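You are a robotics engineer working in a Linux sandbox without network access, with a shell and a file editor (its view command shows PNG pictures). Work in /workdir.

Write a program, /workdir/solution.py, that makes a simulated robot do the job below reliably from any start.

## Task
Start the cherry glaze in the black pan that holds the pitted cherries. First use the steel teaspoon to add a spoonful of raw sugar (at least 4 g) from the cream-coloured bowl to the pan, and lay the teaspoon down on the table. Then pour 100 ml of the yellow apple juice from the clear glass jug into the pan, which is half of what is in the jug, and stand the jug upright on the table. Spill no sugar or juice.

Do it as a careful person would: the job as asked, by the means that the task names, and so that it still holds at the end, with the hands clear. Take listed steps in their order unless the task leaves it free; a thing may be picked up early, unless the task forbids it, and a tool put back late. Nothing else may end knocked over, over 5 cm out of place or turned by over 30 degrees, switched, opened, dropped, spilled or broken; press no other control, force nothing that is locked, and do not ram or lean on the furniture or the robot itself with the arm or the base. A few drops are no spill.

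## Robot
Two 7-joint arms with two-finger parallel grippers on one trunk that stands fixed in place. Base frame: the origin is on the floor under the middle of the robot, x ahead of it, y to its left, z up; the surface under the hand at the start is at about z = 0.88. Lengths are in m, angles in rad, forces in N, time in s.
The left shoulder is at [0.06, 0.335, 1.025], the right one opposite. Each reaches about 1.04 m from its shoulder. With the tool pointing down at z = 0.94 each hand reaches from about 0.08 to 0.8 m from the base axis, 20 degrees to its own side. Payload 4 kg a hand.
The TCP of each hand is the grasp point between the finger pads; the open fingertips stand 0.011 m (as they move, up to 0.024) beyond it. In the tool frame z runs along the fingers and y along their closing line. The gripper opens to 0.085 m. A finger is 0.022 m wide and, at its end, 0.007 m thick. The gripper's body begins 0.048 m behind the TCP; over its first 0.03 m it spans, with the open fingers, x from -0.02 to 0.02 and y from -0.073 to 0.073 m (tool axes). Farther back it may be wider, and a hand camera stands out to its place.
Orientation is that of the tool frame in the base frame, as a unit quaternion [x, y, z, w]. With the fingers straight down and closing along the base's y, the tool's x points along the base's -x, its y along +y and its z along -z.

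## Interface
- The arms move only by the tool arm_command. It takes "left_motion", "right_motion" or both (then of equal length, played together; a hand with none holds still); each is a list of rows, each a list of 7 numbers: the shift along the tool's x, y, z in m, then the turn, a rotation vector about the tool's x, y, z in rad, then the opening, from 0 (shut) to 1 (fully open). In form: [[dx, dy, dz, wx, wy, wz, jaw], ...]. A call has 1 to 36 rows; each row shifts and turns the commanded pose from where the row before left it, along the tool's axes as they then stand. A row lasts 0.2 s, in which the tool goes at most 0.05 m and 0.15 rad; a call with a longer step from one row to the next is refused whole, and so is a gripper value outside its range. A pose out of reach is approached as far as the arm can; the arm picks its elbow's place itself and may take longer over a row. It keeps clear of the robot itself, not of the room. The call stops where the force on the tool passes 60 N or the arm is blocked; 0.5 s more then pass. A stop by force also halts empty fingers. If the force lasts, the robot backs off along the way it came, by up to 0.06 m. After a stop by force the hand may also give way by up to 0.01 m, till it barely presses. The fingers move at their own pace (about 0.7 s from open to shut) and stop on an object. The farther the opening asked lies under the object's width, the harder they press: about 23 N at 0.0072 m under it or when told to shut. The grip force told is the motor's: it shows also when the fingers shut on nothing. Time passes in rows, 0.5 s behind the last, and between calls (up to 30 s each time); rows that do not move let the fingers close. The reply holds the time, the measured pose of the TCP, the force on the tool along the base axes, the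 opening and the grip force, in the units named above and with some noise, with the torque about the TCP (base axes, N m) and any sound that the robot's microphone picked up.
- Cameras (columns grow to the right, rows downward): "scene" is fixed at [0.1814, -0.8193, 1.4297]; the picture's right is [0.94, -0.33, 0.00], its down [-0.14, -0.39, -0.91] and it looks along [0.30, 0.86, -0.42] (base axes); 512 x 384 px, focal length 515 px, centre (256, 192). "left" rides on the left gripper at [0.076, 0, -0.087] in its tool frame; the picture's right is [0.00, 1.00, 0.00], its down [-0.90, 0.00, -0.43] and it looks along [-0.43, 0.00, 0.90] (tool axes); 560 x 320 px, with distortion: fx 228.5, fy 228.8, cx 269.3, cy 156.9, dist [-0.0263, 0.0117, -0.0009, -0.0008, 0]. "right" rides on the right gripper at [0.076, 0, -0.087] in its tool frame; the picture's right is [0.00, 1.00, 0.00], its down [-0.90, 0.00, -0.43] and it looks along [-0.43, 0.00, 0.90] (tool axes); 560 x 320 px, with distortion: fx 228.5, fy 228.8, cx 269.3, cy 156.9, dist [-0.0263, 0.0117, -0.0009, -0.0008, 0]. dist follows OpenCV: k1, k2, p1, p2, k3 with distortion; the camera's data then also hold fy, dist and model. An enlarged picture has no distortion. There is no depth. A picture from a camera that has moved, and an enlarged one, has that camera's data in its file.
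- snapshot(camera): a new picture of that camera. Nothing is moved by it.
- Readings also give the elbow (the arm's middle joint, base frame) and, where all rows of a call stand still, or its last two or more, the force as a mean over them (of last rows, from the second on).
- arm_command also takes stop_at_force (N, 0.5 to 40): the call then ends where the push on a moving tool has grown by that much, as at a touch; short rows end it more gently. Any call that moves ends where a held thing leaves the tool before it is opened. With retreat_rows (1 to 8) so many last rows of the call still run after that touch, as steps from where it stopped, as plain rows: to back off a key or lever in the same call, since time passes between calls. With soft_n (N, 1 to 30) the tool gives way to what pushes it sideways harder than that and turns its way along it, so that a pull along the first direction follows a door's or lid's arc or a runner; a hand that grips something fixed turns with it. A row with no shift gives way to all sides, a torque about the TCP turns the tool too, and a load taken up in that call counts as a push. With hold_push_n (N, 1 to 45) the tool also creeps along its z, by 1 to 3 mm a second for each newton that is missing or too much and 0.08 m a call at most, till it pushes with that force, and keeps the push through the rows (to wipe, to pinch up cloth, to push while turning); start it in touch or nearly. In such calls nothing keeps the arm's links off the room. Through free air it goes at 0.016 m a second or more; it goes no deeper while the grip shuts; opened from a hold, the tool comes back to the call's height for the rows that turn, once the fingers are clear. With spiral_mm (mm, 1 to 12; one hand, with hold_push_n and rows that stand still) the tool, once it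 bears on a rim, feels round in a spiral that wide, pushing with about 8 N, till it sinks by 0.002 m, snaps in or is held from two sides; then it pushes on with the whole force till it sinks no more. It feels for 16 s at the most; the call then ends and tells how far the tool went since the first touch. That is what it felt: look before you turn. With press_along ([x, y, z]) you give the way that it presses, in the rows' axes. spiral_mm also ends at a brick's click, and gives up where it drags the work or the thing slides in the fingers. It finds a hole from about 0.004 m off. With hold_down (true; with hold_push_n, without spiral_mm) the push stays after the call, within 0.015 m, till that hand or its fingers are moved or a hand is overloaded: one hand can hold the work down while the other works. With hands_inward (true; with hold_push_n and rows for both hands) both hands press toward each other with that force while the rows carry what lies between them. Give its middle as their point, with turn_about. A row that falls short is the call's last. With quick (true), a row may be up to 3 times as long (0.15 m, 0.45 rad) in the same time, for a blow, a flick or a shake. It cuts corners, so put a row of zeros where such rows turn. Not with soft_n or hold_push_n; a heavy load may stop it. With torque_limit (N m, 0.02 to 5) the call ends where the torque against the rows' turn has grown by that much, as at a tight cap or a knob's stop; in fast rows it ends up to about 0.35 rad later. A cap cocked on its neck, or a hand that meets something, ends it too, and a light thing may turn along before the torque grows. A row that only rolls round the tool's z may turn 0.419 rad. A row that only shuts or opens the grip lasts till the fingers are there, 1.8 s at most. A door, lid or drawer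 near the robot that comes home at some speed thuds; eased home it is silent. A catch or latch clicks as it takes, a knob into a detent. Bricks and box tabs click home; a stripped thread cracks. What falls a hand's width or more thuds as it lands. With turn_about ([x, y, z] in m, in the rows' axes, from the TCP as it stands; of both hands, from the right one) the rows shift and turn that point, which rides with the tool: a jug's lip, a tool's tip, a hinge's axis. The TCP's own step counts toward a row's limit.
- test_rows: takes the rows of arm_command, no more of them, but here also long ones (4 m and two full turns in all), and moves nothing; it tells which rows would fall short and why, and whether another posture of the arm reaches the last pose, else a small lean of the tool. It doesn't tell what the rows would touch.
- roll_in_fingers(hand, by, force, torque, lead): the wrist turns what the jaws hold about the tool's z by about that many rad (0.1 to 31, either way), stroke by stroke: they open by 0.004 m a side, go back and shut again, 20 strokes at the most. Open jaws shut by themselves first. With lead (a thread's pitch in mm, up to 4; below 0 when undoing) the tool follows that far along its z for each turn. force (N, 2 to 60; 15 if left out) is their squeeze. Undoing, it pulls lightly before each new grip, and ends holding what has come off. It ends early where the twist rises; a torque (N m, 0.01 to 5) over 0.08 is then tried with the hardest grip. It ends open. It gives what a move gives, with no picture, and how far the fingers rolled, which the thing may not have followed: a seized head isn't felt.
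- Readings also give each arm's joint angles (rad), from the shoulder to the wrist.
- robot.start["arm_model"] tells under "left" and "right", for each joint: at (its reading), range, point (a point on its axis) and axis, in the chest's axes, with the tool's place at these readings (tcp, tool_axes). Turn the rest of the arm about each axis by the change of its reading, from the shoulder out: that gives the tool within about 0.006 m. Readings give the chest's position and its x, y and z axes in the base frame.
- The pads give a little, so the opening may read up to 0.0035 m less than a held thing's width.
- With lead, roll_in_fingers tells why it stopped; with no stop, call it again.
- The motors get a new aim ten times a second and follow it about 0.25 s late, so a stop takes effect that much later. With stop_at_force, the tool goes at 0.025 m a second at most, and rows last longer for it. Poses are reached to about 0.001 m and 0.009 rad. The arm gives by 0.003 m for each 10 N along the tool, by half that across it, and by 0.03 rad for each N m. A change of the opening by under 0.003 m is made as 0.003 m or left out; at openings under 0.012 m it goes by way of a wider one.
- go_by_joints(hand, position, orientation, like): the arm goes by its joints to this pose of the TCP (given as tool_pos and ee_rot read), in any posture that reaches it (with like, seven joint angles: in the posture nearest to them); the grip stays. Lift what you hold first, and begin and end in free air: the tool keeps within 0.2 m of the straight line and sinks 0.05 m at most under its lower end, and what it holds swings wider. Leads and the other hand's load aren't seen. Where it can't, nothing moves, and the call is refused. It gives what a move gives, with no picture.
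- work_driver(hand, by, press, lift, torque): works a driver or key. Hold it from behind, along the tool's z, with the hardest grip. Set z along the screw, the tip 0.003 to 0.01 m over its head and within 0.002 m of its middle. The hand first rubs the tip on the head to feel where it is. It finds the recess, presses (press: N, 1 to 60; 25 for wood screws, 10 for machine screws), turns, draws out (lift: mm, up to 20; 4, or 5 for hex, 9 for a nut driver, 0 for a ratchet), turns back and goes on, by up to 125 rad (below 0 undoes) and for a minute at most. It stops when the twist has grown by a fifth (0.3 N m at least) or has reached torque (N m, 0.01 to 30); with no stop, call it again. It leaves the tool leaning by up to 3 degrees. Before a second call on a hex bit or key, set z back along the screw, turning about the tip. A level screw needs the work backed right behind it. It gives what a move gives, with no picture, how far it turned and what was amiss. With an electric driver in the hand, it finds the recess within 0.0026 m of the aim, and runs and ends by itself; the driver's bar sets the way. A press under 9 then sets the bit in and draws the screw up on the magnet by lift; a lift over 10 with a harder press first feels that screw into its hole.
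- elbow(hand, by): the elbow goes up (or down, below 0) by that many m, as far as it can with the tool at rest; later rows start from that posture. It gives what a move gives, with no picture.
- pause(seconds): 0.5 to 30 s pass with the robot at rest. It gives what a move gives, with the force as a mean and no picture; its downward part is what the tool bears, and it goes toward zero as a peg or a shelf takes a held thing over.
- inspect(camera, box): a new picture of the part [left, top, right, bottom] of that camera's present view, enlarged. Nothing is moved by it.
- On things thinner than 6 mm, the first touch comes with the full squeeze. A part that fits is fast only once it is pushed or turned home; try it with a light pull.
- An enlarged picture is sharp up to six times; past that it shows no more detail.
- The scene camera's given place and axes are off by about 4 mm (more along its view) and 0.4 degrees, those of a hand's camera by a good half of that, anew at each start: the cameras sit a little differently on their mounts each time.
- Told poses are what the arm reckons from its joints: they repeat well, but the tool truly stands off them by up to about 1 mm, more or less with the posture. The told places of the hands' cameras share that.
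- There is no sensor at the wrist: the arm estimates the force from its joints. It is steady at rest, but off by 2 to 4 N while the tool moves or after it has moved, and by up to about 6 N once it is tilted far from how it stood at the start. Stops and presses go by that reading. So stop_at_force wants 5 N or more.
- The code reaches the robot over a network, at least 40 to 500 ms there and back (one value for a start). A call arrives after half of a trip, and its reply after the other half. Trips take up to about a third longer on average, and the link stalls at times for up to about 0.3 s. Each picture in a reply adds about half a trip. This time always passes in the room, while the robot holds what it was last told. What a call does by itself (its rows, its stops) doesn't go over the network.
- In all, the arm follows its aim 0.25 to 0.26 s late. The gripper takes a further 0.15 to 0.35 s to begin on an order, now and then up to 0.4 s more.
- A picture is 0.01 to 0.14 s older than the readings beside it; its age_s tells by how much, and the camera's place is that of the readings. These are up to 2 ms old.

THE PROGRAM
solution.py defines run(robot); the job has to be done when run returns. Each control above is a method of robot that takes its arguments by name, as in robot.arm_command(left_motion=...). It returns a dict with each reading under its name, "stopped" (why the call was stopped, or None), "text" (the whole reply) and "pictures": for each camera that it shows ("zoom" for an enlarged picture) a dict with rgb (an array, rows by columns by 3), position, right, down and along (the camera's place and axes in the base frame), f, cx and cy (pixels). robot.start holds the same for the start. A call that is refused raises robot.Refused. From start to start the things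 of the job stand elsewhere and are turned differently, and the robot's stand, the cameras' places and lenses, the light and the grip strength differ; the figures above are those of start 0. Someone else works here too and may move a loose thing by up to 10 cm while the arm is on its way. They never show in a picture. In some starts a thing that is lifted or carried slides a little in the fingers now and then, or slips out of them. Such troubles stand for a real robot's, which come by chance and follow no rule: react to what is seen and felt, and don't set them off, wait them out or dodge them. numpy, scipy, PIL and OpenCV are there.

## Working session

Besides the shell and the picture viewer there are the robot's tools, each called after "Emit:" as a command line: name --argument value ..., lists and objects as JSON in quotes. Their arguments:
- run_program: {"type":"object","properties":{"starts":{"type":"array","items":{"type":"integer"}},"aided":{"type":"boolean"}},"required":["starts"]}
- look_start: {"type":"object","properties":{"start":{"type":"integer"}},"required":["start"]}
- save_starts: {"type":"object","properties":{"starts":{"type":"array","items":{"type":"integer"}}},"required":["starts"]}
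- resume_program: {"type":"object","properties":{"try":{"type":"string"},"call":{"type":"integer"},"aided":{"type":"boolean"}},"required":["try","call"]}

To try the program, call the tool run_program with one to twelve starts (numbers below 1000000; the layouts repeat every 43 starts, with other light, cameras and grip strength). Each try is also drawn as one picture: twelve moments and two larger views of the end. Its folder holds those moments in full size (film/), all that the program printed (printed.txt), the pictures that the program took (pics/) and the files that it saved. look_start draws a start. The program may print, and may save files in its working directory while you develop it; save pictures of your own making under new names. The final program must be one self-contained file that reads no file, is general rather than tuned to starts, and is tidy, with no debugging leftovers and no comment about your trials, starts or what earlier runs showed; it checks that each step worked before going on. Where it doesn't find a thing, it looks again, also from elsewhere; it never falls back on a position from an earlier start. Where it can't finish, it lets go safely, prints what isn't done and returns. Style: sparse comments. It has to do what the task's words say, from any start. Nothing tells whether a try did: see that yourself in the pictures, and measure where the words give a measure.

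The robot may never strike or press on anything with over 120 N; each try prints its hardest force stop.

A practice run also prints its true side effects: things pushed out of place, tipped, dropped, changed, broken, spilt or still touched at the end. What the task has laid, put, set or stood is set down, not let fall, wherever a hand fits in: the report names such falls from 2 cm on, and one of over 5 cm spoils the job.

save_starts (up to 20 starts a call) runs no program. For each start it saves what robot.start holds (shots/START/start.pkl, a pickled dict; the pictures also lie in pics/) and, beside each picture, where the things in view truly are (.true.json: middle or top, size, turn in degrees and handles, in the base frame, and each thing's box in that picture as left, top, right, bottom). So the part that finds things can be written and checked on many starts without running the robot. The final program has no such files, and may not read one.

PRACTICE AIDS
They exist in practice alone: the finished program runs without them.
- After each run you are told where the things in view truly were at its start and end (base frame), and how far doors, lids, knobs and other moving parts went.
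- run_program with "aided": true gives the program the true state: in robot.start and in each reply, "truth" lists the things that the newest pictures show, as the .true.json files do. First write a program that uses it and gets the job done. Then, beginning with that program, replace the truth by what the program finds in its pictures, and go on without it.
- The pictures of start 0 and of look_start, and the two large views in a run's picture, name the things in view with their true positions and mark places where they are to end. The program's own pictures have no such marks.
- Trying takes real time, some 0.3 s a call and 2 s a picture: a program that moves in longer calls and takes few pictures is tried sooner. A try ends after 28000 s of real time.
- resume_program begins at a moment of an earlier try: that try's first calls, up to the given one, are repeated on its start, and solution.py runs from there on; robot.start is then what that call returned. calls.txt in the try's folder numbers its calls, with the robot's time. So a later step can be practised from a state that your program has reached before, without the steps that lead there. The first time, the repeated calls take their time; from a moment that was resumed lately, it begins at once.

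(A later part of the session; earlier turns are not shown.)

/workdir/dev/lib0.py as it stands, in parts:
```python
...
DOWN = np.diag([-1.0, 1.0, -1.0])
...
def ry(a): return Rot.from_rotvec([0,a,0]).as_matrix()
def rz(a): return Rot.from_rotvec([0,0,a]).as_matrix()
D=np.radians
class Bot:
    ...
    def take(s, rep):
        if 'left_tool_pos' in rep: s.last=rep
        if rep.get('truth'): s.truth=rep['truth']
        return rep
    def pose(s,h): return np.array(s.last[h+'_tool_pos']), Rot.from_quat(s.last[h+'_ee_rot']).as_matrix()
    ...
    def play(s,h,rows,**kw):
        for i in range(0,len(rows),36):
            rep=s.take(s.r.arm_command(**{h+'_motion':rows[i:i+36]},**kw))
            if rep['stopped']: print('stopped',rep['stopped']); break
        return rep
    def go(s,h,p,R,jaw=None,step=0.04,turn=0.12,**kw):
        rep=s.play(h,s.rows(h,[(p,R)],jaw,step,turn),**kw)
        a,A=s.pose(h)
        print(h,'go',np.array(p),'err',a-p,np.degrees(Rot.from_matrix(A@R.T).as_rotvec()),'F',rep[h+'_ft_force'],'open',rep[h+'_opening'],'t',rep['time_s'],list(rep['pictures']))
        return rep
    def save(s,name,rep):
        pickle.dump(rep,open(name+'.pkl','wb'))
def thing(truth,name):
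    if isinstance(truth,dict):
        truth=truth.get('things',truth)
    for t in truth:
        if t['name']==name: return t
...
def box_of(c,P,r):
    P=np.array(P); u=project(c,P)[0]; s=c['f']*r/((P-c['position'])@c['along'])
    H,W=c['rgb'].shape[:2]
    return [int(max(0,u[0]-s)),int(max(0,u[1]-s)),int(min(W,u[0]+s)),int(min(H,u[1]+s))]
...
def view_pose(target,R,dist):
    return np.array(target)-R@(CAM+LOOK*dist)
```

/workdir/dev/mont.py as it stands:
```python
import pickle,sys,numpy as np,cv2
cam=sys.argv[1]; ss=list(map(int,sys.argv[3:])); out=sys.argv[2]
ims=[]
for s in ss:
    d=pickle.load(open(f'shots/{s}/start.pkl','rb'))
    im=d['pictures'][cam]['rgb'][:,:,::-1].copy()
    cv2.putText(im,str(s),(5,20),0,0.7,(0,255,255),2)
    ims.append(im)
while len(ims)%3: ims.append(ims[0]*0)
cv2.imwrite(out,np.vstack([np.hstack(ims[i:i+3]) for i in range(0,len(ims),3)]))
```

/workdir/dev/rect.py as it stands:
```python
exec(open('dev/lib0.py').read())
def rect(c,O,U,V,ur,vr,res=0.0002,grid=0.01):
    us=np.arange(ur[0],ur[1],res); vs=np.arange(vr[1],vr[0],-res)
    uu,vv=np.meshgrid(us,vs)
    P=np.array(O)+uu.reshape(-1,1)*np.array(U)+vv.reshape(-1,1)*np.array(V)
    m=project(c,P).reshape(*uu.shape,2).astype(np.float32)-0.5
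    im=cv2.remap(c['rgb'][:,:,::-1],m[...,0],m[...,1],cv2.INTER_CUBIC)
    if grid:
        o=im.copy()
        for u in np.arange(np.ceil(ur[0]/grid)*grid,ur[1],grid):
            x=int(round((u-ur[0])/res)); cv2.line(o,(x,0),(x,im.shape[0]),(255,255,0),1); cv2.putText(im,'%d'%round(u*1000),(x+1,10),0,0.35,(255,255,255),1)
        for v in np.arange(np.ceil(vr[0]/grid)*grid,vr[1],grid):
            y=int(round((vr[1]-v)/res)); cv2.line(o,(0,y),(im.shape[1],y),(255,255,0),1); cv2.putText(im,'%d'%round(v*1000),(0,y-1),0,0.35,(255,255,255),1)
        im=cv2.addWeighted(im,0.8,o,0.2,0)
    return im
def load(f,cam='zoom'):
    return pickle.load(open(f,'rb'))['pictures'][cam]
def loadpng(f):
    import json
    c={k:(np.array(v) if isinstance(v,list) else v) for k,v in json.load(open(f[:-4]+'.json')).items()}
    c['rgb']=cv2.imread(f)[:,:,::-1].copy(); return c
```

View /workdir/v/a.png

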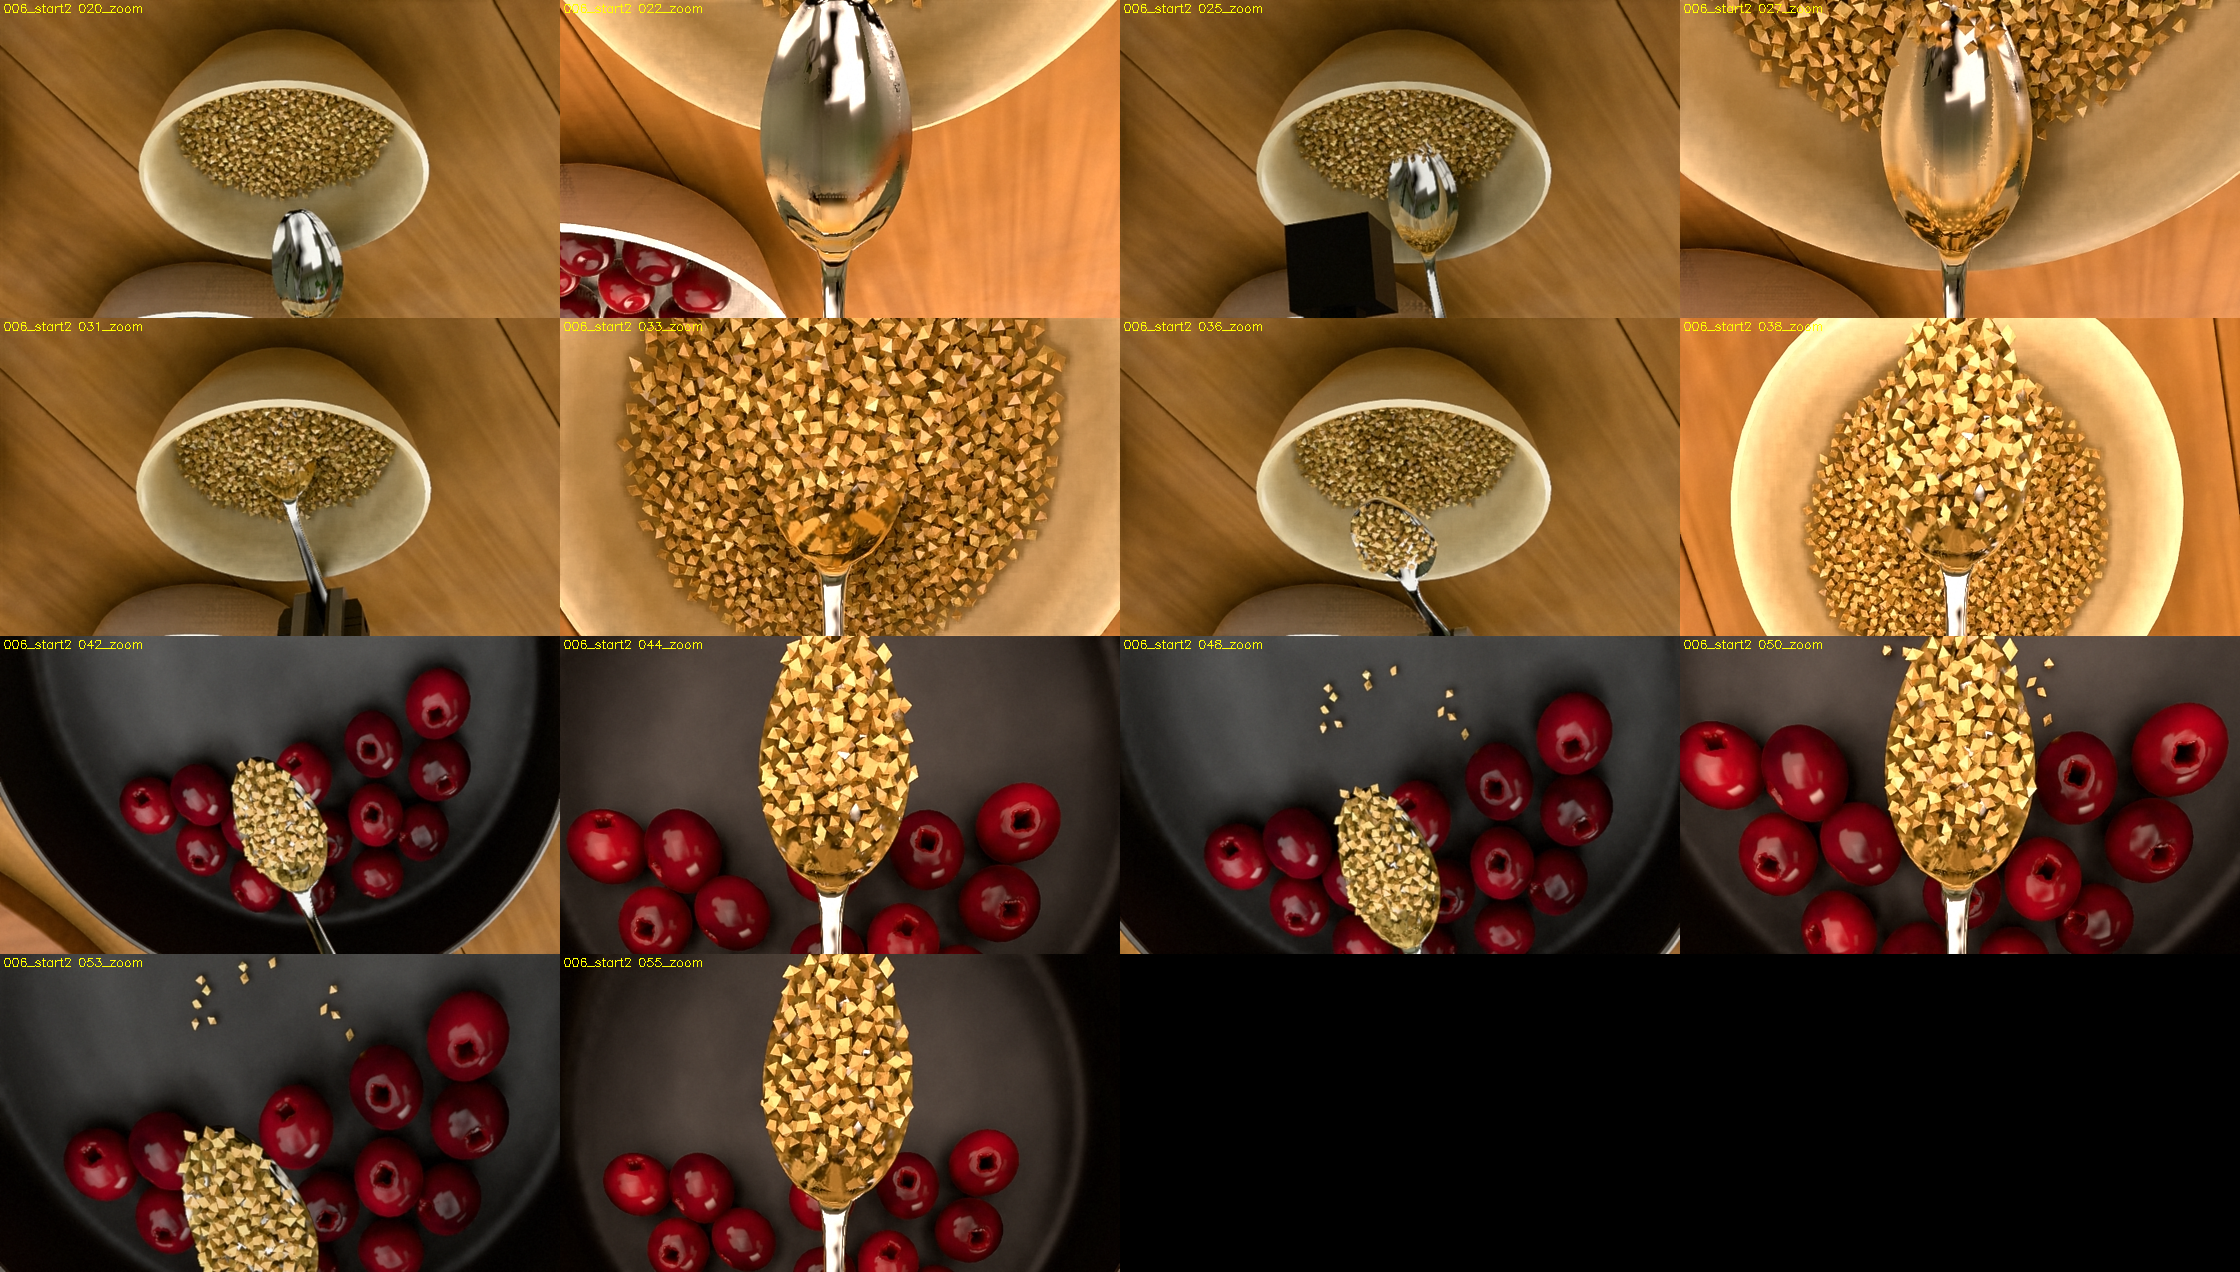

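View /workdir/runs/006_start2/film.png

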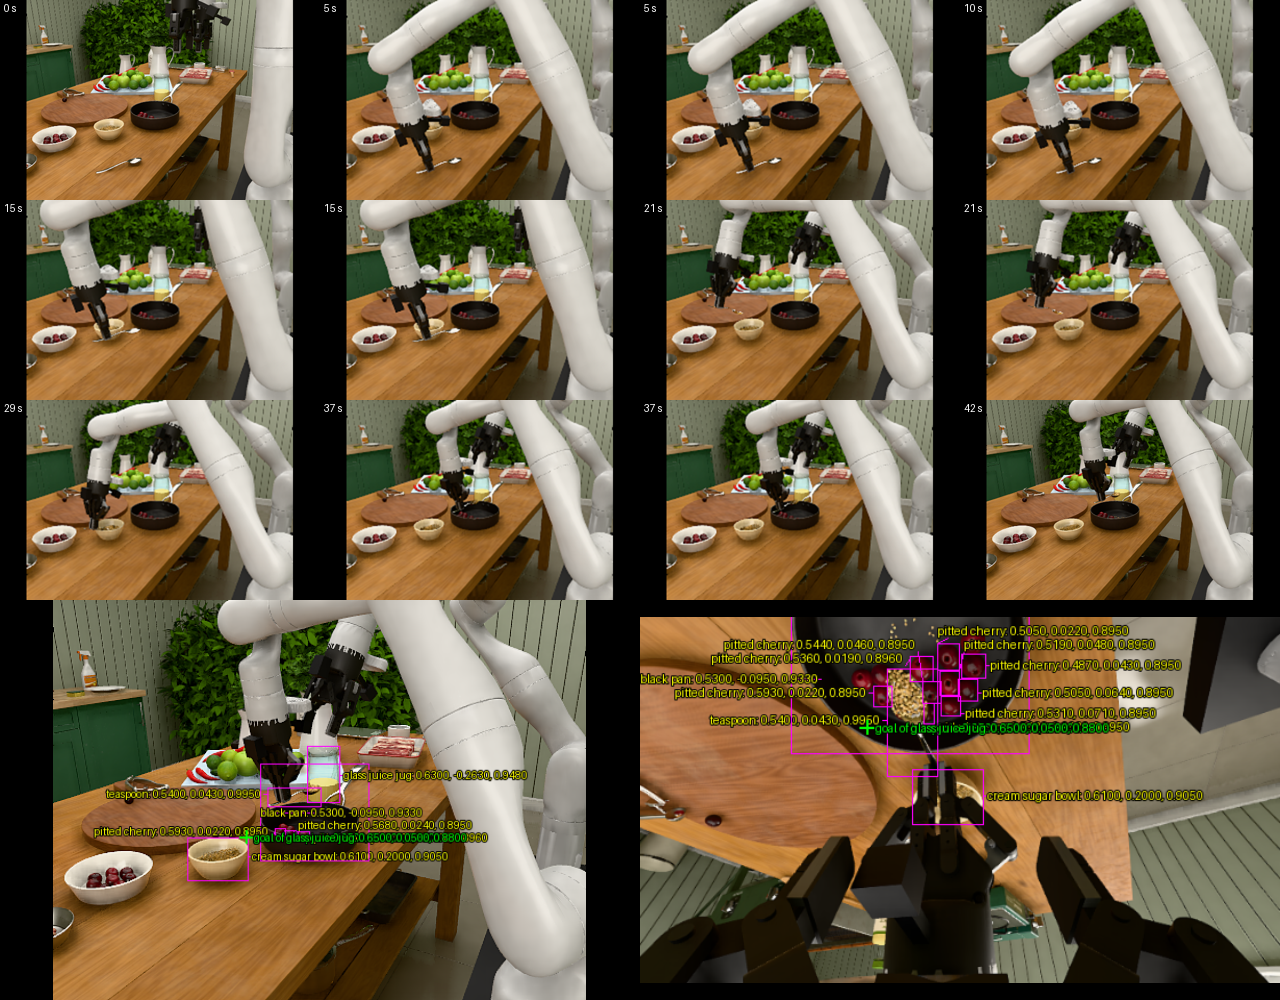

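```bash
cd /workdir; cat > dev/e4.py <<'E'
def run(robot):
    b=Bot(robot); T=b.truth
    jug=np.array(thing(T,'glass juice jug')['centre'])
    for i,(p,R) in enumerate([([0.55,-0.45,1.25],DOWN),([0.52,-0.62,1.25],DOWN),([0.55,-0.3,1.25],DOWN)]):
        b.go('right',p,R); b.save('r%d'%i,robot.snapshot(camera='right'))
    for i,(p,R) in enumerate([([0.55,0.2,1.25],DOWN),([0.52,0.45,1.25],DOWN)]):
        b.go('left',p,R); b.save('l%d'%i,robot.snapshot(camera='left'))
E
cat dev/lib0.py dev/e4.py > solution.py
```

```text
(no output)
```

Emit:
run_program --starts '[1]' --aided true

```text
start 1: the program ran to its end; ended at 9 s after 10 calls; force stops 0; side effects: none; picture: runs/007_start1/film.png
truly, at the start (base frame, m): teaspoon middle [0.397, 0.4, 0.887], turned -88.0 degrees; cream sugar bowl middle [0.61, 0.2, 0.905], turned -90.0 degrees; black pan middle [0.53, -0.095, 0.933], turned -90.0 degrees; wooden table top [0.65, 0.05, 0.88], turned -90.0 degrees; glass juice jug middle [0.63, -0.263, 0.948], turned -90.0 degrees; pitted cherry middle [0.505, 0.064, 0.895], turned 32.0 degrees; pitted cherry middle [0.487, 0.043, 0.895], turned -30.0 degrees; pitted cherry middle [0.531, 0.071, 0.895], turned -51.0 degrees; pitted cherry middle [0.477, 0.021, 0.895], turned -2.0 degrees; pitted cherry middle [0.519, 0.048, 0.895], turned -103.0 degrees; pitted cherry middle [0.505, 0.022, 0.895], turned -78.0 degrees; pitted cherry middle [0.563, 0.063, 0.895], turned -143.0 degrees; pitted cherry middle [0.544, 0.046, 0.895], turned 180.0 degrees; pitted cherry middle [0.536, 0.019, 0.896], turned -159.0 degrees; pitted cherry middle [0.583, 0.048, 0.895], turned 102.0 degrees; pitted cherry middle [0.568, 0.024, 0.895], turned 127.0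 degrees
truly, at the end (base frame, m): teaspoon middle [0.397, 0.4, 0.887], turned -88.0 degrees; cream sugar bowl middle [0.61, 0.2, 0.905], turned -90.0 degrees; black pan middle [0.53, -0.095, 0.933], turned -90.0 degrees; wooden table top [0.65, 0.05, 0.88], turned -90.0 degrees; glass juice jug middle [0.63, -0.263, 0.948], turned -90.0 degrees; red cherry middle [0.705, 0.343, 0.896], turned 160.0 degrees; red cherry middle [0.711, 0.317, 0.896], turned -149.0 degrees; red cherry middle [0.723, 0.363, 0.896], turned 110.0 degrees; red cherry middle [0.735, 0.334, 0.896], turned -100.0 degrees; red cherry middle [0.734, 0.304, 0.896], turned -90.0 degrees; white cherry bowl middle [0.735, 0.335, 0.901], turned -90.0 degrees; red cherry middle [0.749, 0.36, 0.896], turned 55.0 degrees; lime middle [0.8, -0.345, 0.924], turned -87.0 degrees; red cherry middle [0.758, 0.316, 0.896], turned -41.0 degrees; steel stone dish middle [0.705, 0.49, 0.895], turned -90.0 degrees; red cherry middle [0.768, 0.343, 0.896], turned 11.0 degrees
right go [ 0.55 -0.45  1.25] err [-0.0383  0.0627 -0.0134] [ 0.     -0.3438 -0.1146] F [-0.3, -0.6, 2.4] open 0.0852 t 2.7 []
right go [ 0.52 -0.62  1.25] err [-0.0082  0.2223 -0.0147] [-0.1146 -0.3438  0.    ] F [0.7, 1.9, -0.6] open 0.0852 t 3.6 []
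right go [ 0.55 -0.3   1.25] err [-0.0257 -0.0645 -0.0116] [ 0.2292 -0.6875 -0.1146] F [0.9, 0.9, -0.2] open 0.0852 t 4.8 []
left go [0.55 0.2  1.25] err [-0.0286  0.0065 -0.0146] [-0.2292 -0.6875  0.    ] F [-0.1, -0.9, 0.8] open 0.0852 t 6.9 []
left go [0.52 0.45 1.25] err [-0.0006 -0.1047 -0.0083] [-0.2292 -0.6875  0.    ] F [-0.5, -1.1, -1.5] open 0.0852 t 8.7 []
```

```bash
cd /workdir; cat > /tmp/a.py <<'E'
exec(open('dev/rect.py').read())
a=rect(load('runs/007_start1/r1.pkl','right'),[0,0,0.88],[0,-1,0],[1,0,0],(0.0,0.9),(0.3,1.0),res=0.001,grid=0.05)
b=rect(load('runs/007_start1/l1.pkl','left'),[0,0,0.88],[0,-1,0],[1,0,0],(-0.8,0.1),(0.3,1.0),res=0.001,grid=0.05)
cv2.imwrite('v/a.png',np.hstack([b,a]))
E
python3 /tmp/a.py; python3 dev/mont.py scene v/b.png 9 12 14 15 22 23 25 32 38
```

```text
(no output)
```

View /workdir/v/a.png

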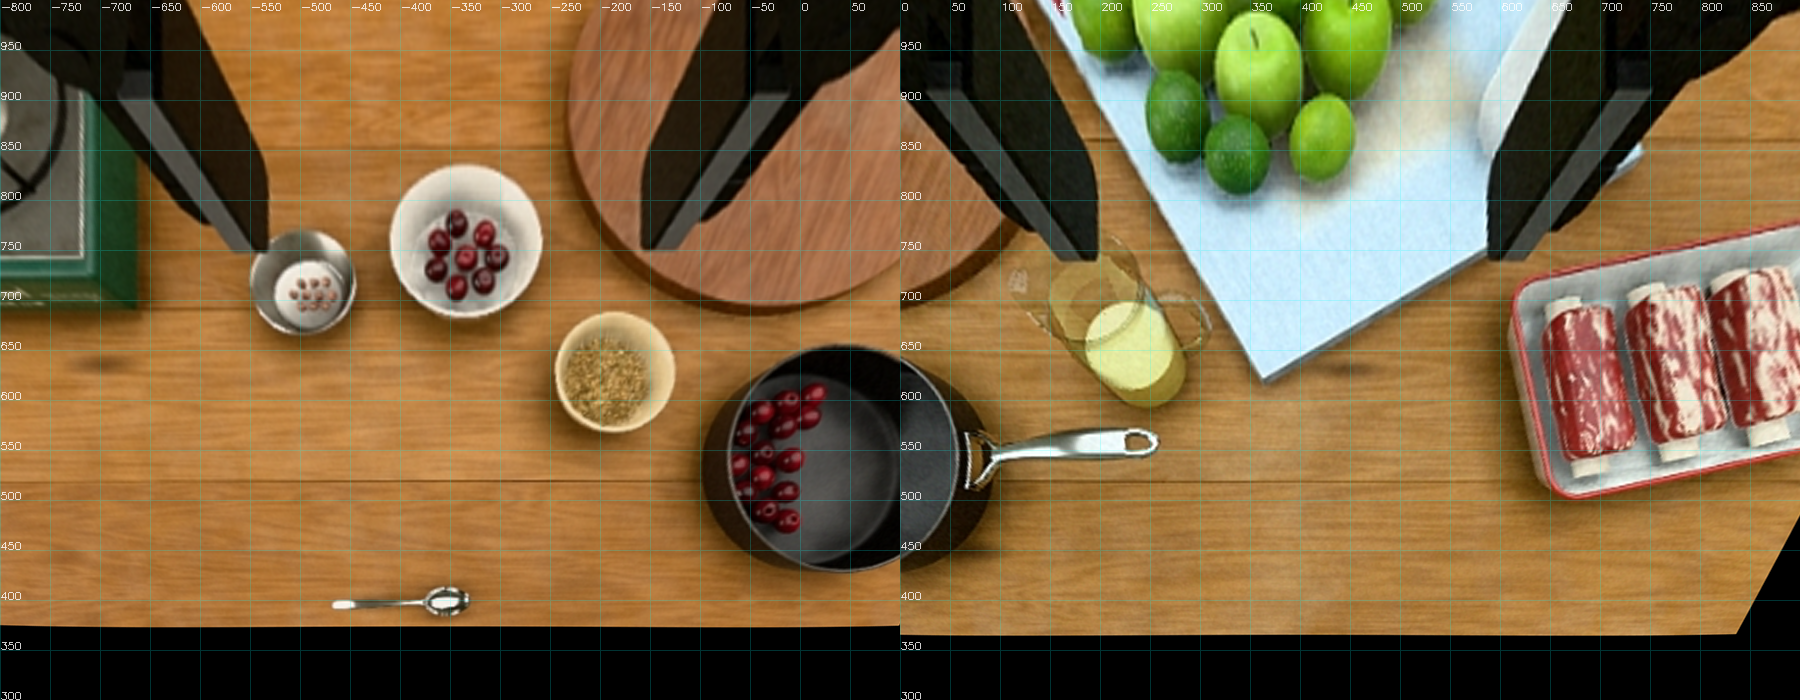

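View /workdir/v/b.png

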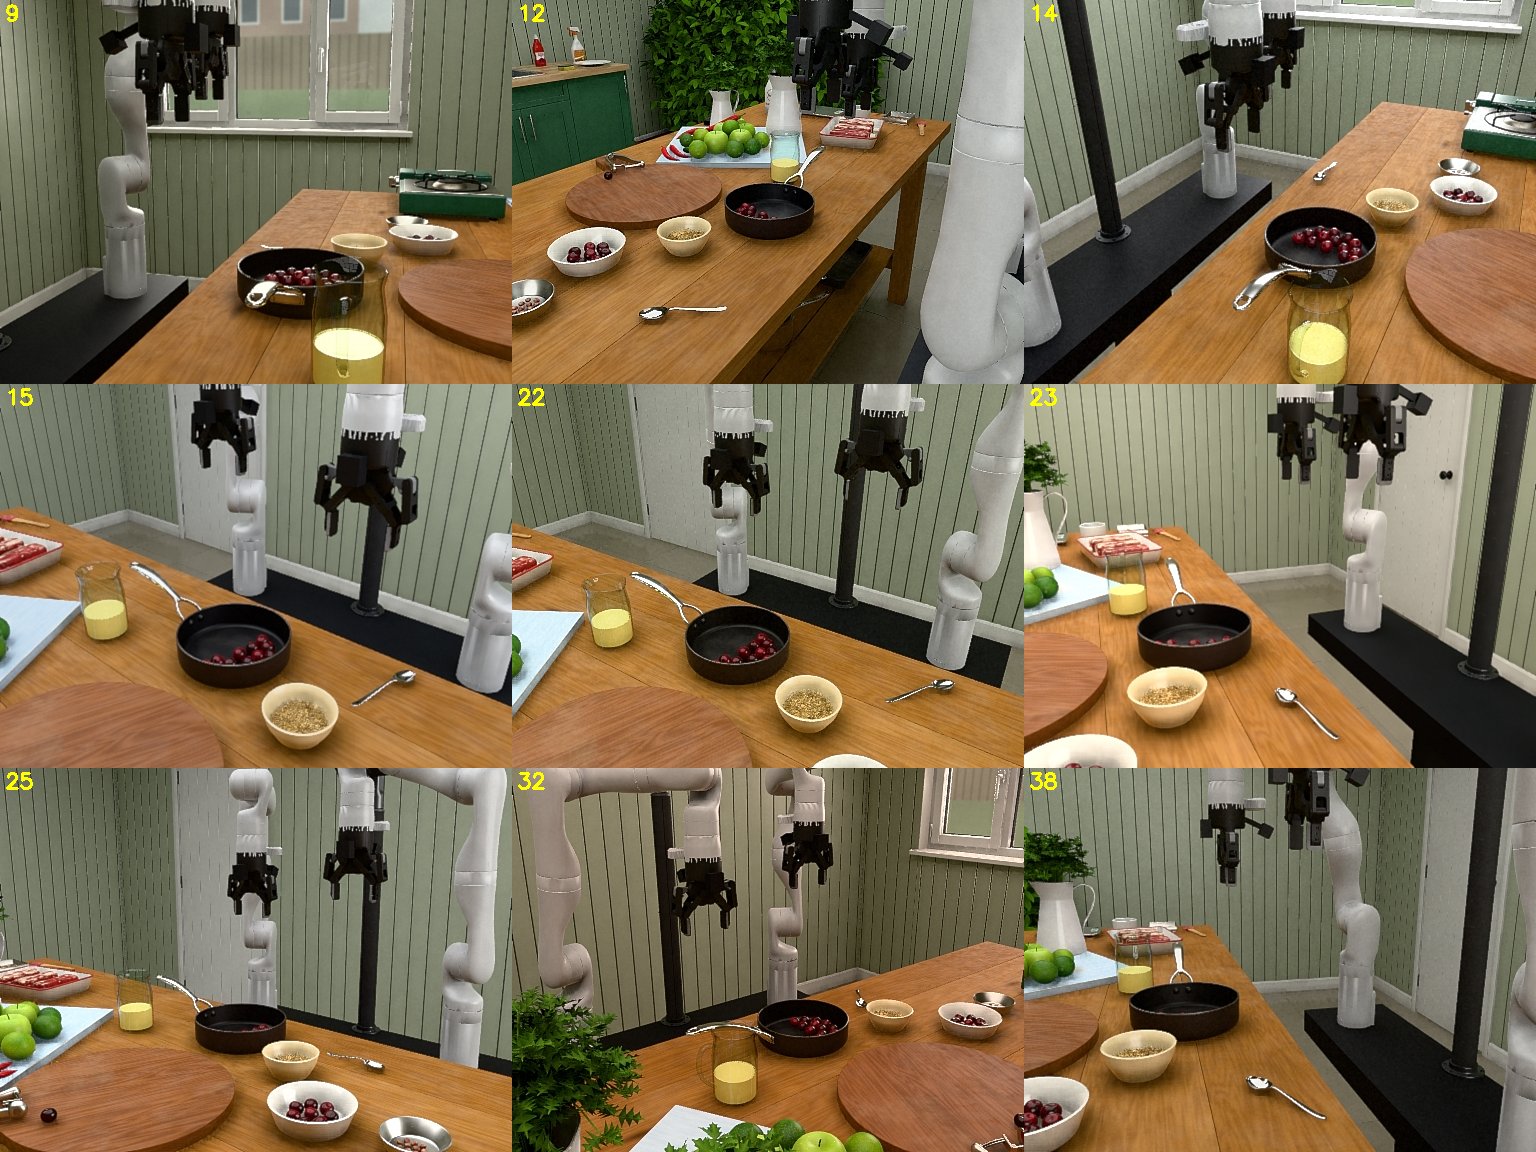

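```bash
cd /workdir; cat > dev/e5.py <<'E'
Z0=0.88
def run(robot):
    b=Bot(robot); T=b.truth; h='right'
    b.go('left',[0.42,0.25,1.15],DOWN)
    def jugpose():
        rep=robot.snapshot(camera='left'); j=thing(rep['truth'],'glass juice jug'); return j,rep
    j=thing(T,'glass juice jug')
    Ro=rz(D(-60))@ry(D(-35))@DOWN
    b.go('left',view_pose(np.array(j['centre'])+[0,0,0.05],Ro,0.5),Ro)
    for name,al,tip in [('o3',40,(-0.055,0.046)),('o2',20,(-0.052,0.082)),('o1',15,(-0.047,0.108))]:
        j,_=jugpose(); al=D(al)
        RJ=rz(D(j['yaw']+180)); J=np.array([*j['centre'][:2],Z0])+RJ@[0.014,0,0]
        Rjt=np.array([[np.sin(al),0,np.cos(al)],[0,-1,0],[np.cos(al),0,-np.sin(al)]])
        pjt=np.array([tip[0],0,tip[1]])-Rjt[:,2]*0.024
        def tool(dz,th):
            R=RJ@ry(th); c=np.array([0,0,0.06]); return J+[0,0,dz]+c+R@(pjt-c),R@Rjt
        pg,Rg=tool(0,0)
        if name=='o3': b.go(h,pg-Rg[:,2]*0.10+[0,0,0.08],Rg,jaw=0.6)
        b.go(h,pg-Rg[:,2]*0.06,Rg,jaw=0.6); b.save(name+'pre',robot.snapshot(camera=h))
        b.go(h,pg,Rg,step=0.01)
        b.jaw[h]=0; rep=b.play(h,[[0,0,0,0,0,0,0]]*3); print('closed',rep[h+'_opening'],rep[h+'_gripper_force'],rep[h+'_ft_force'],rep[h+'_moment'])
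        for dz,th in [(0,0),(0.03,0),(0.04,25),(0.04,48),(0.03,0)]:
            b.go(h,*tool(dz,D(th)),step=0.005,turn=0.05); rep=b.take(robot.pause(seconds=1))
            j,s=jugpose(); p,R=b.pose(h)
            print(name,dz,th,'jug',j['centre'],j['yaw'],j['tilt'],'in tool',R.T@(np.array(j['centre'])-p),'F',rep[h+'_ft_force'],rep[h+'_moment'],rep[h+'_opening'])
            if th==48 or dz==0:
                b.save(name+'_%d'%th,robot.snapshot(camera=h)); robot.inspect(camera='left',box=box_of(s['pictures']['left'],j['centre'],0.1))
        b.go(h,*tool(0,0),step=0.004)
        b.jaw[h]=0.6; b.play(h,[[0,0,0,0,0,0,0.6]]*3)
        b.go(h,pg-Rg[:,2]*0.07,Rg)
E
cat dev/lib0.py dev/e5.py > solution.py
```

```text
(no output)
```

Emit:
run_program --starts '[6]' --aided true

```text
start 6: the program ran to its end; ended at 114 s after 84 calls; force stops 1, the hardest at 62 N; side effects: juice jug tipped; spilled 199 ml or g; something was spilt; picture: runs/008_start6/film.png
truly, at the start (base frame, m): teaspoon middle [0.524, 0.325, 0.887], turned 158.0 degrees; cream sugar bowl middle [0.66, 0.15, 0.905], turned -90.0 degrees; black pan middle [0.58, -0.145, 0.933], turned -90.0 degrees; wooden table top [0.7, 0.0, 0.88], turned -90.0 degrees; glass juice jug middle [0.68, -0.313, 0.948], turned -90.0 degrees; pitted cherry middle [0.527, -0.028, 0.895], turned -2.0 degrees; pitted cherry middle [0.555, -0.028, 0.895], turned -78.0 degrees; pitted cherry middle [0.537, -0.007, 0.895], turned -30.0 degrees; pitted cherry middle [0.586, -0.031, 0.896], turned -159.0 degrees; pitted cherry middle [0.569, -0.002, 0.895], turned -103.0 degrees; pitted cherry middle [0.555, 0.014, 0.895], turned 32.0 degrees; pitted cherry middle [0.627, -0.047, 0.895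], turned 81.0 degrees; pitted cherry middle [0.594, -0.004, 0.895], turned 180.0 degrees; pitted cherry middle [0.618, -0.026, 0.895], turned 127.0 degrees; pitted cherry middle [0.65, -0.053, 0.895], turned 153.0 degrees; pitted cherry middle [0.581, 0.021, 0.895], turned -51.0 degrees
truly, at the end (base frame, m): teaspoon middle [0.524, 0.325, 0.887], turned 158.0 degrees; cream sugar bowl middle [0.66, 0.15, 0.905], turned -90.0 degrees; black pan middle [0.587, -0.11, 0.933], turned -82.0 degrees; wooden table top [0.7, 0.0, 0.88], turned -90.0 degrees; glass juice jug middle [0.672, -0.321, 0.938], turned -156.0 degrees; lime middle [0.85, -0.394, 0.924], turned -87.0 degrees; pitted cherry middle [0.518, -0.002, 0.895], turned 6.0 degrees; pitted cherry middle [0.545, 0.004, 0.895], turned -70.0 degrees; pitted cherry middle [0.526, 0.021, 0.895], turned -22.0 degrees; pitted cherry middle [0.557, 0.031, 0.895], turned -96.0 degrees; pitted cherry middle [0.585, 0.006, 0.895], turned -148.0 degrees; pitted cherry middle [0.54, 0.045, 0.895], turned 39.0 degrees; lime middle [0.864, -0.471, 0.925], turned -90.0 degrees; pitted cherry middle [0.581, 0.031, 0.895], turned -172.0 degrees; pitted cherry middle [0.608, 0.014, 0.895], turned 135.0 degrees; lime middle [0.884, -0.342, 0.925], turned -92.0 degrees
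 F [1.4, -1.0, -0.4] open 0.0 t 65.8 []
o2 0.04 48 jug [0.672, -0.321, 0.938] -156.0 85 in tool [-0.0321 -0.0004  0.114 ] F [1.3, -1.0, -0.3] [0.13, 0.01, 0.15] 0.0
right go [ 0.6167 -0.3456  1.0002] err [-0.0005 -0.0001 -0.    ] [-0.0945  0.2934 -0.2072] F [1.7, -4.5, 1.7] open 0.0 t 72.5 []
o2 0.03 0 jug [0.672, -0.321, 0.938] -156.0 85 in tool [-0.0371 -0.0002  0.0788] F [1.6, -4.6, 1.8] [0.32, 0.12, 0.83] 0.0
right go [ 0.6167 -0.3456  0.9702] err [ 0.0002  0.     -0.0004] [ 0.3369 -0.2005 -0.2584] F [0.8, -4.7, 2.0] open 0.0 t 76.6 []
right go [ 0.5566 -0.3724  0.9941] err [ 0.0003 -0.0003  0.0002] [-0.1017 -0.0344  0.3003] F [2.7, -4.2, 0.9] open 0.0513 t 79.8 []
right go [ 0.5677 -0.3674  1.0097] err [-0.0003 -0.0006  0.0001] [0.0264 0.047  0.0411] F [2.0, -5.3, 0.8] open 0.0513 t 80.9 []
right go [ 0.6207 -0.3439  0.9942] err [ 0.0004 -0.0006  0.0008] [ 0.1135 -0.0274 -0.0623] F [0.7, -7.2, 4.4] open 0.0508 t 83.2 []
closed 0.0 33.9 [2.3, -4.8, 1.0] [0.26, 0.06, 1.0]
right go [ 0.6207 -0.3439  0.9942] err [-0.0004 -0.0003 -0.0001] [0.2912 0.0104 0.0741] F [2.7, -3.8, 0.9] open 0.0 t 86.1 []
o1 0 0 jug [0.672, -0.321, 0.938] -156.0 85 in tool [-0.0396  0.0001  0.0692] F [2.7, -3.8, 1.0] [0.22, 0.1, 0.82] 0.0
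right go [ 0.6207 -0.3439  1.0242] err [0.0009 0.0003 0.0008] [ 0.2023 -0.0085  0.0059] F [2.1, -4.7, -0.2] open 0.0 t 90.5 []
o1 0.03 0 jug [0.672, -0.321, 0.938] -156.0 85 in tool [-0.0696  0.0003  0.0757] F [2.0, -4.7, 0.0] [0.4, -0.13, 0.74] 0.0
right go [ 0.6476 -0.3319  1.0588] err [-0.0004  0.0005  0.0006] [ 0.0256 -0.453  -0.0889] F [1.6, -4.3, 1.0] open 0.0 t 95.1 []
o1 0.04 25 jug [0.672, -0.321, 0.938] -156.0 85 in tool [-0.0761  0.0001  0.0978] F [1.6, -4.4, 1.1] [0.48, 0.22, 0.56] 0.0
right go [ 0.6787 -0.318   1.0684] err [ 0.0001 -0.0006 -0.0007] [-0.0279  0.1439  0.2222] F [1.4, -2.4, 1.0] open 0.0 t 99.6 []
o1 0.04 48 jug [0.672, -0.321, 0.938] -156.0 85 in tool [-0.0654 -0.0005  0.1127] F [1.2, -2.4, 1.4] [0.3, 0.08, 0.23] 0.0
right go [ 0.6207 -0.3439  1.0242] err [ 0.0005 -0.0008  0.0005] [-0.2549  0.0585 -0.1825] F [2.0, -3.9, 1.9] open 0.0 t 106.3 []
o1 0.03 0 jug [0.672, -0.321, 0.938] -156.0 85 in tool [-0.0686 -0.0013  0.0768] F [2.0, -3.9, 2.0] [0.25, 0.26, 0.81] 0.0
right go [ 0.6207 -0.3439  0.9942] err [-0.0002  0.0002 -0.0003] [0.0264 0.047  0.0411] F [1.4, -5.3, 1.8] open 0.0 t 110.4 []
right go [ 0.5589 -0.3714  1.0123] err [0.0002 0.0013 0.0001] [ 0.0946  0.0616 -0.0479] F [2.1, -4.1, 0.8] open 0.0513 t 113.5 []
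```

```bash
cd /workdir; head -32 runs/008_start6/printed.txt; ls runs/008_start6/pics | grep png | tr '\n' ' '
```

```text
left go [0.42 0.25 1.15] err [0.0002 0.0004 0.0006] [-0.1146  0.2292  0.    ] F [-1.0, 1.1, 1.8] open 0.0851 t 1.4 []
left go [ 0.5185 -0.0333  1.2169] err [ 0.0002 -0.0003 -0.0003] [ 0.0888 -0.0826  0.1893] F [0.6, 1.7, 2.9] open 0.0851 t 4.7 []
right go [ 0.68   -0.449   1.0857] err [-0.0655  0.0598  0.0198] [-9.5138 -9.6497 19.7282] F [2.0, -1.9, -1.4] open 0.0513 t 8.2 []
right go [ 0.68   -0.4183  0.98  ] err [0.0006 0.0011 0.0015] [ 0.0142 -0.1369  0.2937] F [1.4, -3.2, -1.2] open 0.0513 t 9.7 []
right go [ 0.68   -0.3724  0.9414] err [ 0.0001 -0.001  -0.0014] [-0.1668 -0.1126 -0.1419] F [1.1, -2.7, -0.6] open 0.0513 t 11.9 []
closed 0.012 41.7 [1.1, -2.6, -0.6] [0.65, -0.05, 0.3]
right go [ 0.68   -0.3724  0.9414] err [ 0.     -0.0003 -0.0014] [-0.4214 -0.0049 -0.1811] F [0.5, -3.6, -3.6] open 0.012 t 14.6 []
o3 0 0 jug [0.68, -0.312, 0.948] -90.0 1 in tool [ 0.0447 -0.0001  0.041 ] F [0.3, -3.2, -3.7] [0.44, -0.11, 0.28] 0.012
right go [ 0.68   -0.3724  0.9714] err [ 0.0004 -0.0007  0.0019] [ 0.5575 -0.0342  0.0734] F [1.9, -4.6, -2.7] open 0.012 t 19.8 []
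o3 0.03 0 jug [0.68, -0.308, 0.962] -90.0 25 in tool [ 0.0324 -0.0003  0.0573] F [2.1, -5.1, -1.8] [0.59, 0.26, 0.42] 0.012
right go [ 0.68   -0.3649  1.0123] err [ 0.0009  0.0003 -0.001 ] [-0.0127  0.0175 -0.0791] F [1.4, -0.7, -5.3] open 0.012 t 24.2 []
o3 0.04 25 jug [0.681, -0.328, 0.952] -89.0 83 in tool [0.0084 0.0003 0.0693] F [1.7, -1.1, -4.2] [0.23, 0.28, 0.11] 0.012
right go [ 0.68   -0.347   1.0355] err [-0.0006  0.0001  0.0007] [ 0.0258 -0.0782 -0.1634] F [0.8, -2.0, -2.5] open 0.012 t 28.5 []
o3 0.04 48 jug [0.68, -0.336, 0.967] 90.0 106 in tool [0.0084 0.0007 0.069 ] F [0.6, -1.7, -2.5] [0.39, -0.01, 0.08] 0.012
right go [ 0.68   -0.3724  0.9714] err [-0.0011  0.005   0.0224] [ 1.0277 -0.7882  0.3479] F [-1.6, 2.2, 26.2] open 0.012 t 34.9 []
o3 0.03 0 jug [0.679, -0.321, 0.944] -93.0 80 in tool [-0.0094 -0.0004  0.0674] F [-0.9, 2.1, 26.8] [0.95, 0.61, 0.39] 0.012
stopped stopped in row 14 (right hand): the force on the tool passed its limit at 62 N (the readings are from after the stop); the commanded pose is now the measured one
right go [ 0.68   -0.3724  0.9414] err [0.0034 0.0053 0.0456] [ 3.565  -0.9453 -0.083 ] F [1.0, -3.6, 2.2] open 0.012 t 40.1 []
right go [ 0.68   -0.426   0.9864] err [ 0.0007 -0.0001 -0.0026] [ 0.4842  0.1077 -0.0392] F [3.6, -3.3, -0.8] open 0.0513 t 44.2 []
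right go [ 0.5652 -0.3686  0.9907] err [-0.0005 -0.0027 -0.0004] [-0.1005 -0.1302 -0.2735] F [1.8, -5.7, 0.2] open 0.0513 t 47.7 []
right go [ 0.6167 -0.3456  0.9702] err [ 0.0006  0.0024 -0.0003] [-0.0454 -0.1184  0.0388] F [1.3, -5.4, 1.1] open 0.0513 t 50.0 []
closed 0.0 33.9 [1.8, -3.5, 0.6] [0.31, 0.04, 0.77]
right go [ 0.6167 -0.3456  0.9702] err [-0.0002  0.0001  0.0002] [-0.0237 -0.0851  0.2282] F [1.6, -3.4, 1.0] open 0.0 t 52.7 []
o2 0 0 jug [0.672, -0.321, 0.938] -156.0 85 in tool [-0.0099  0.0003  0.0681] F [1.6, -3.5, 0.8] [0.34, 0.17, 0.74] 0.0
right go [ 0.6167 -0.3456  1.0002] err [-0.0001 -0.0003  0.0004] [ 0.0464 -0.0989  0.103 ] F [2.3, -4.2, 0.2] open 0.0 t 56.9 []
o2 0.03 0 jug [0.672, -0.321, 0.938] -156.0 85 in tool [-0.0379  0.0002  0.0782] F [2.5, -4.0, 0.4] [0.26, 0.06, 0.79] 0.0
right go [ 0.6347 -0.3376  1.0389] err [-0.0007 -0.0003  0.0004] [-0.0486  0.0831 -0.4124] F [0.6, -2.9, 0.2] open 0.0 t 61.5 []
o2 0.04 25 jug [0.672, -0.321, 0.938] -156.0 85 in tool [-0.0422  0.      0.1008] F [0.9, -3.3, 0.2] [0.52, 0.04, 0.41] 0.0
right go [ 0.6597 -0.3265  1.0556] err [ 0.0004 -0.0002  0.0001] [-0.0841 -0.0633  0.088 ] F [1.4, -1.0, -0.4] open 0.0 t 65.8 []
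o2 0.04 48 jug [0.672, -0.321, 0.938] -156.0 85 in tool [-0.0321 -0.0004  0.114 ] F [1.3, -1.0, -0.3] [0.13, 0.01, 0.15] 0.0
right go [ 0.6167 -0.3456  1.0002] err [-0.0005 -0.0001 -0.    ] [-0.0945  0.2934 -0.2072] F [1.7, -4.5, 1.7] open 0.0 t 72.5 []
o2 0.03 0 jug [0.672, -0.321, 0.938] -156.0 85 in tool [-0.0371 -0.0002  0.0788] F [1.6, -4.6, 1.8] [0.32, 0.12, 0.83] 0.0
000_left.png 000_right.png 000_scene.png 003_left.png 007_right.png 013_left.png 014_right.png 015_zoom.png 019_left.png 023_left.png 026_left.png 027_right.png 028_zoom.png 032_left.png 037_left.png 040_right.png 046_left.png 047_right.png 048_zoom.png 051_left.png 055_left.png 059_left.png 060_right.png 061_zoom.png 065_left.png 070_left.png 072_right.png 078_left.png 079_right.png 080_zoom.png 084_left.png 088_left.png 091_left.png 092_right.png 093_zoom.png 097_left.png 
```

View /workdir/runs/008_start6/film.png

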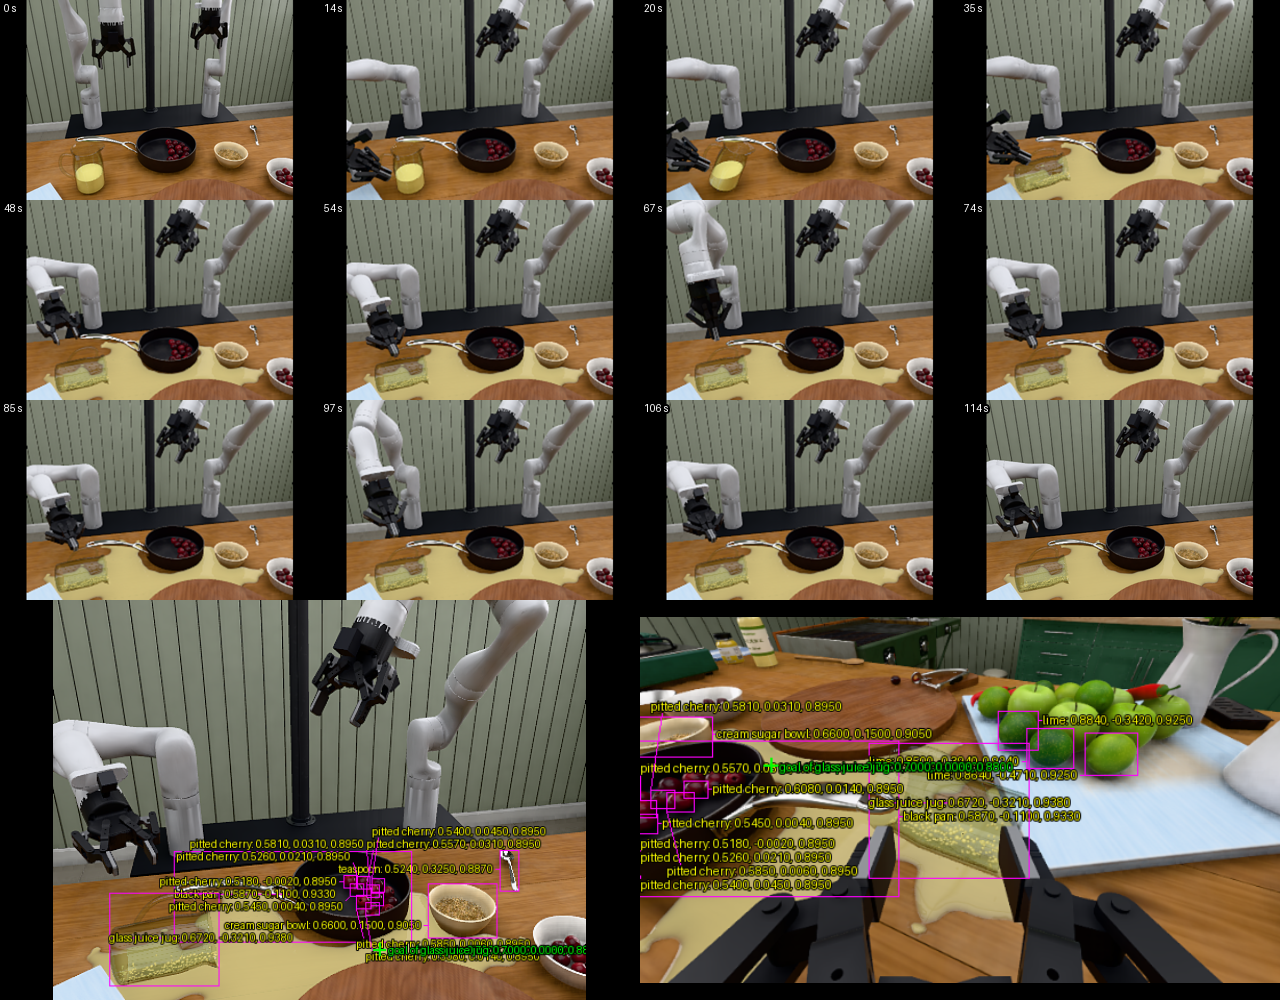

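```bash
cd /workdir; python3 - <<'E'
s=open('dev/lib0.py').read()
s=s.replace("""        print(h,'go',np.array(p),'err',a-p,np.degrees(Rot.from_matrix(A@R.T).as_rotvec()),'F',rep[h+'_ft_force'],'open',rep[h+'_opening'],'t',rep['time_s'],list(rep['pictures']))
""","""        e=np.degrees(Rot.from_matrix(A@R.T).as_rotvec())
        if np.linalg.norm(a-p)>0.003 or np.linalg.norm(e)>1.5:
            print(h,'go',np.array(p),'err',a-p,e,'F',rep[h+'_ft_force'],'open',rep[h+'_opening'],'t',rep['time_s'],rep[h+'_joint angles'],[l for l in rep['text'].splitlines() if not l.startswith(('left_','right_','chest','time'))])
""")
open('dev/lib0.py','w').write(s)
E
cat > dev/e5.py <<'E'
Z0=0.88
def run(robot):
    b=Bot(robot); T=b.truth; h='right'
    def jugpose():
        rep=robot.snapshot(camera='left'); j=thing(rep['truth'],'glass juice jug'); return j,rep
    j=thing(T,'glass juice jug')
    Ro=rz(D(-60))@ry(D(-35))@DOWN
    b.go('left',view_pose(np.array(j['centre'])+[0,0,0.05],Ro,0.5),Ro)
    first=True
    for name,al,tip in [('a',20,(-0.052,0.082)),('b',5,(-0.055,0.086)),('c',15,(-0.047,0.108)),('d',55,(-0.052,0.088)),('e',80,(-0.068,0.085))]:
        j,_=jugpose(); al=D(al)
        RJ=rz(D(j['yaw']+180)); J=np.array([*j['centre'][:2],Z0])+RJ@[0.014,0,0]
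        Rjt=np.array([[np.sin(al),0,np.cos(al)],[0,-1,0],[np.cos(al),0,-np.sin(al)]])
        pjt=np.array([tip[0],0,tip[1]])-Rjt[:,2]*0.024
        def tool(dz,th):
            R=RJ@ry(th); c=np.array([0.042,0,0.0]); return J+[0,0,dz]+RJ@c+R@(pjt-c),R@Rjt
        pg,Rg=tool(0,0)
        if first:
            b.go(h,[pg[0]-0.1,pg[1]-0.1,1.12],rz(D(45))@ry(D(-30))@DOWN,jaw=0.6,step=0.03,turn=0.08)
            b.go(h,pg-Rg[:,2]*0.07+[0,0,0.05],Rg,jaw=0.6,step=0.03,turn=0.08); first=False
        b.go(h,pg-Rg[:,2]*0.06,Rg,jaw=0.6,turn=0.08)
        b.go(h,pg,Rg,step=0.01)
        b.jaw[h]=0; rep=b.play(h,[[0,0,0,0,0,0,0]]*3); print(name,'closed',rep[h+'_opening'],rep[h+'_gripper_force'],rep[h+'_ft_force'],rep[h+'_moment'])
        done=[]
        for dz,th in [(0,0),(0.010,0),(0.010,8),(0.010,16),(0.010,25),(0.010,35),(0.010,45)]:
            b.go(h,*tool(dz,D(th)),step=0.005,turn=0.05); rep=b.take(robot.pause(seconds=1)); done.append((dz,th))
            j,s=jugpose(); p,R=b.pose(h)
            print(name,dz,th,'jug',j['centre'],j['yaw'],j['tilt'],'in tool',R.T@(np.array(j['centre'])-p),'F',rep[h+'_ft_force'],rep[h+'_moment'],rep[h+'_opening'])
            if dz==0: robot.inspect(camera='left',box=box_of(s['pictures']['left'],j['centre'],0.1))
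            if j['tilt']-th>3: break
        b.go(h,*tool(0.010,0),step=0.005,turn=0.05)
        b.go(h,*tool(0,0),step=0.003)
        b.jaw[h]=0.6; b.play(h,[[0,0,0,0,0,0,0.6]]*3)
        b.go(h,pg-Rg[:,2]*0.06,Rg)
E
cat dev/lib0.py dev/e5.py > solution.py
```

```text
(no output)
```

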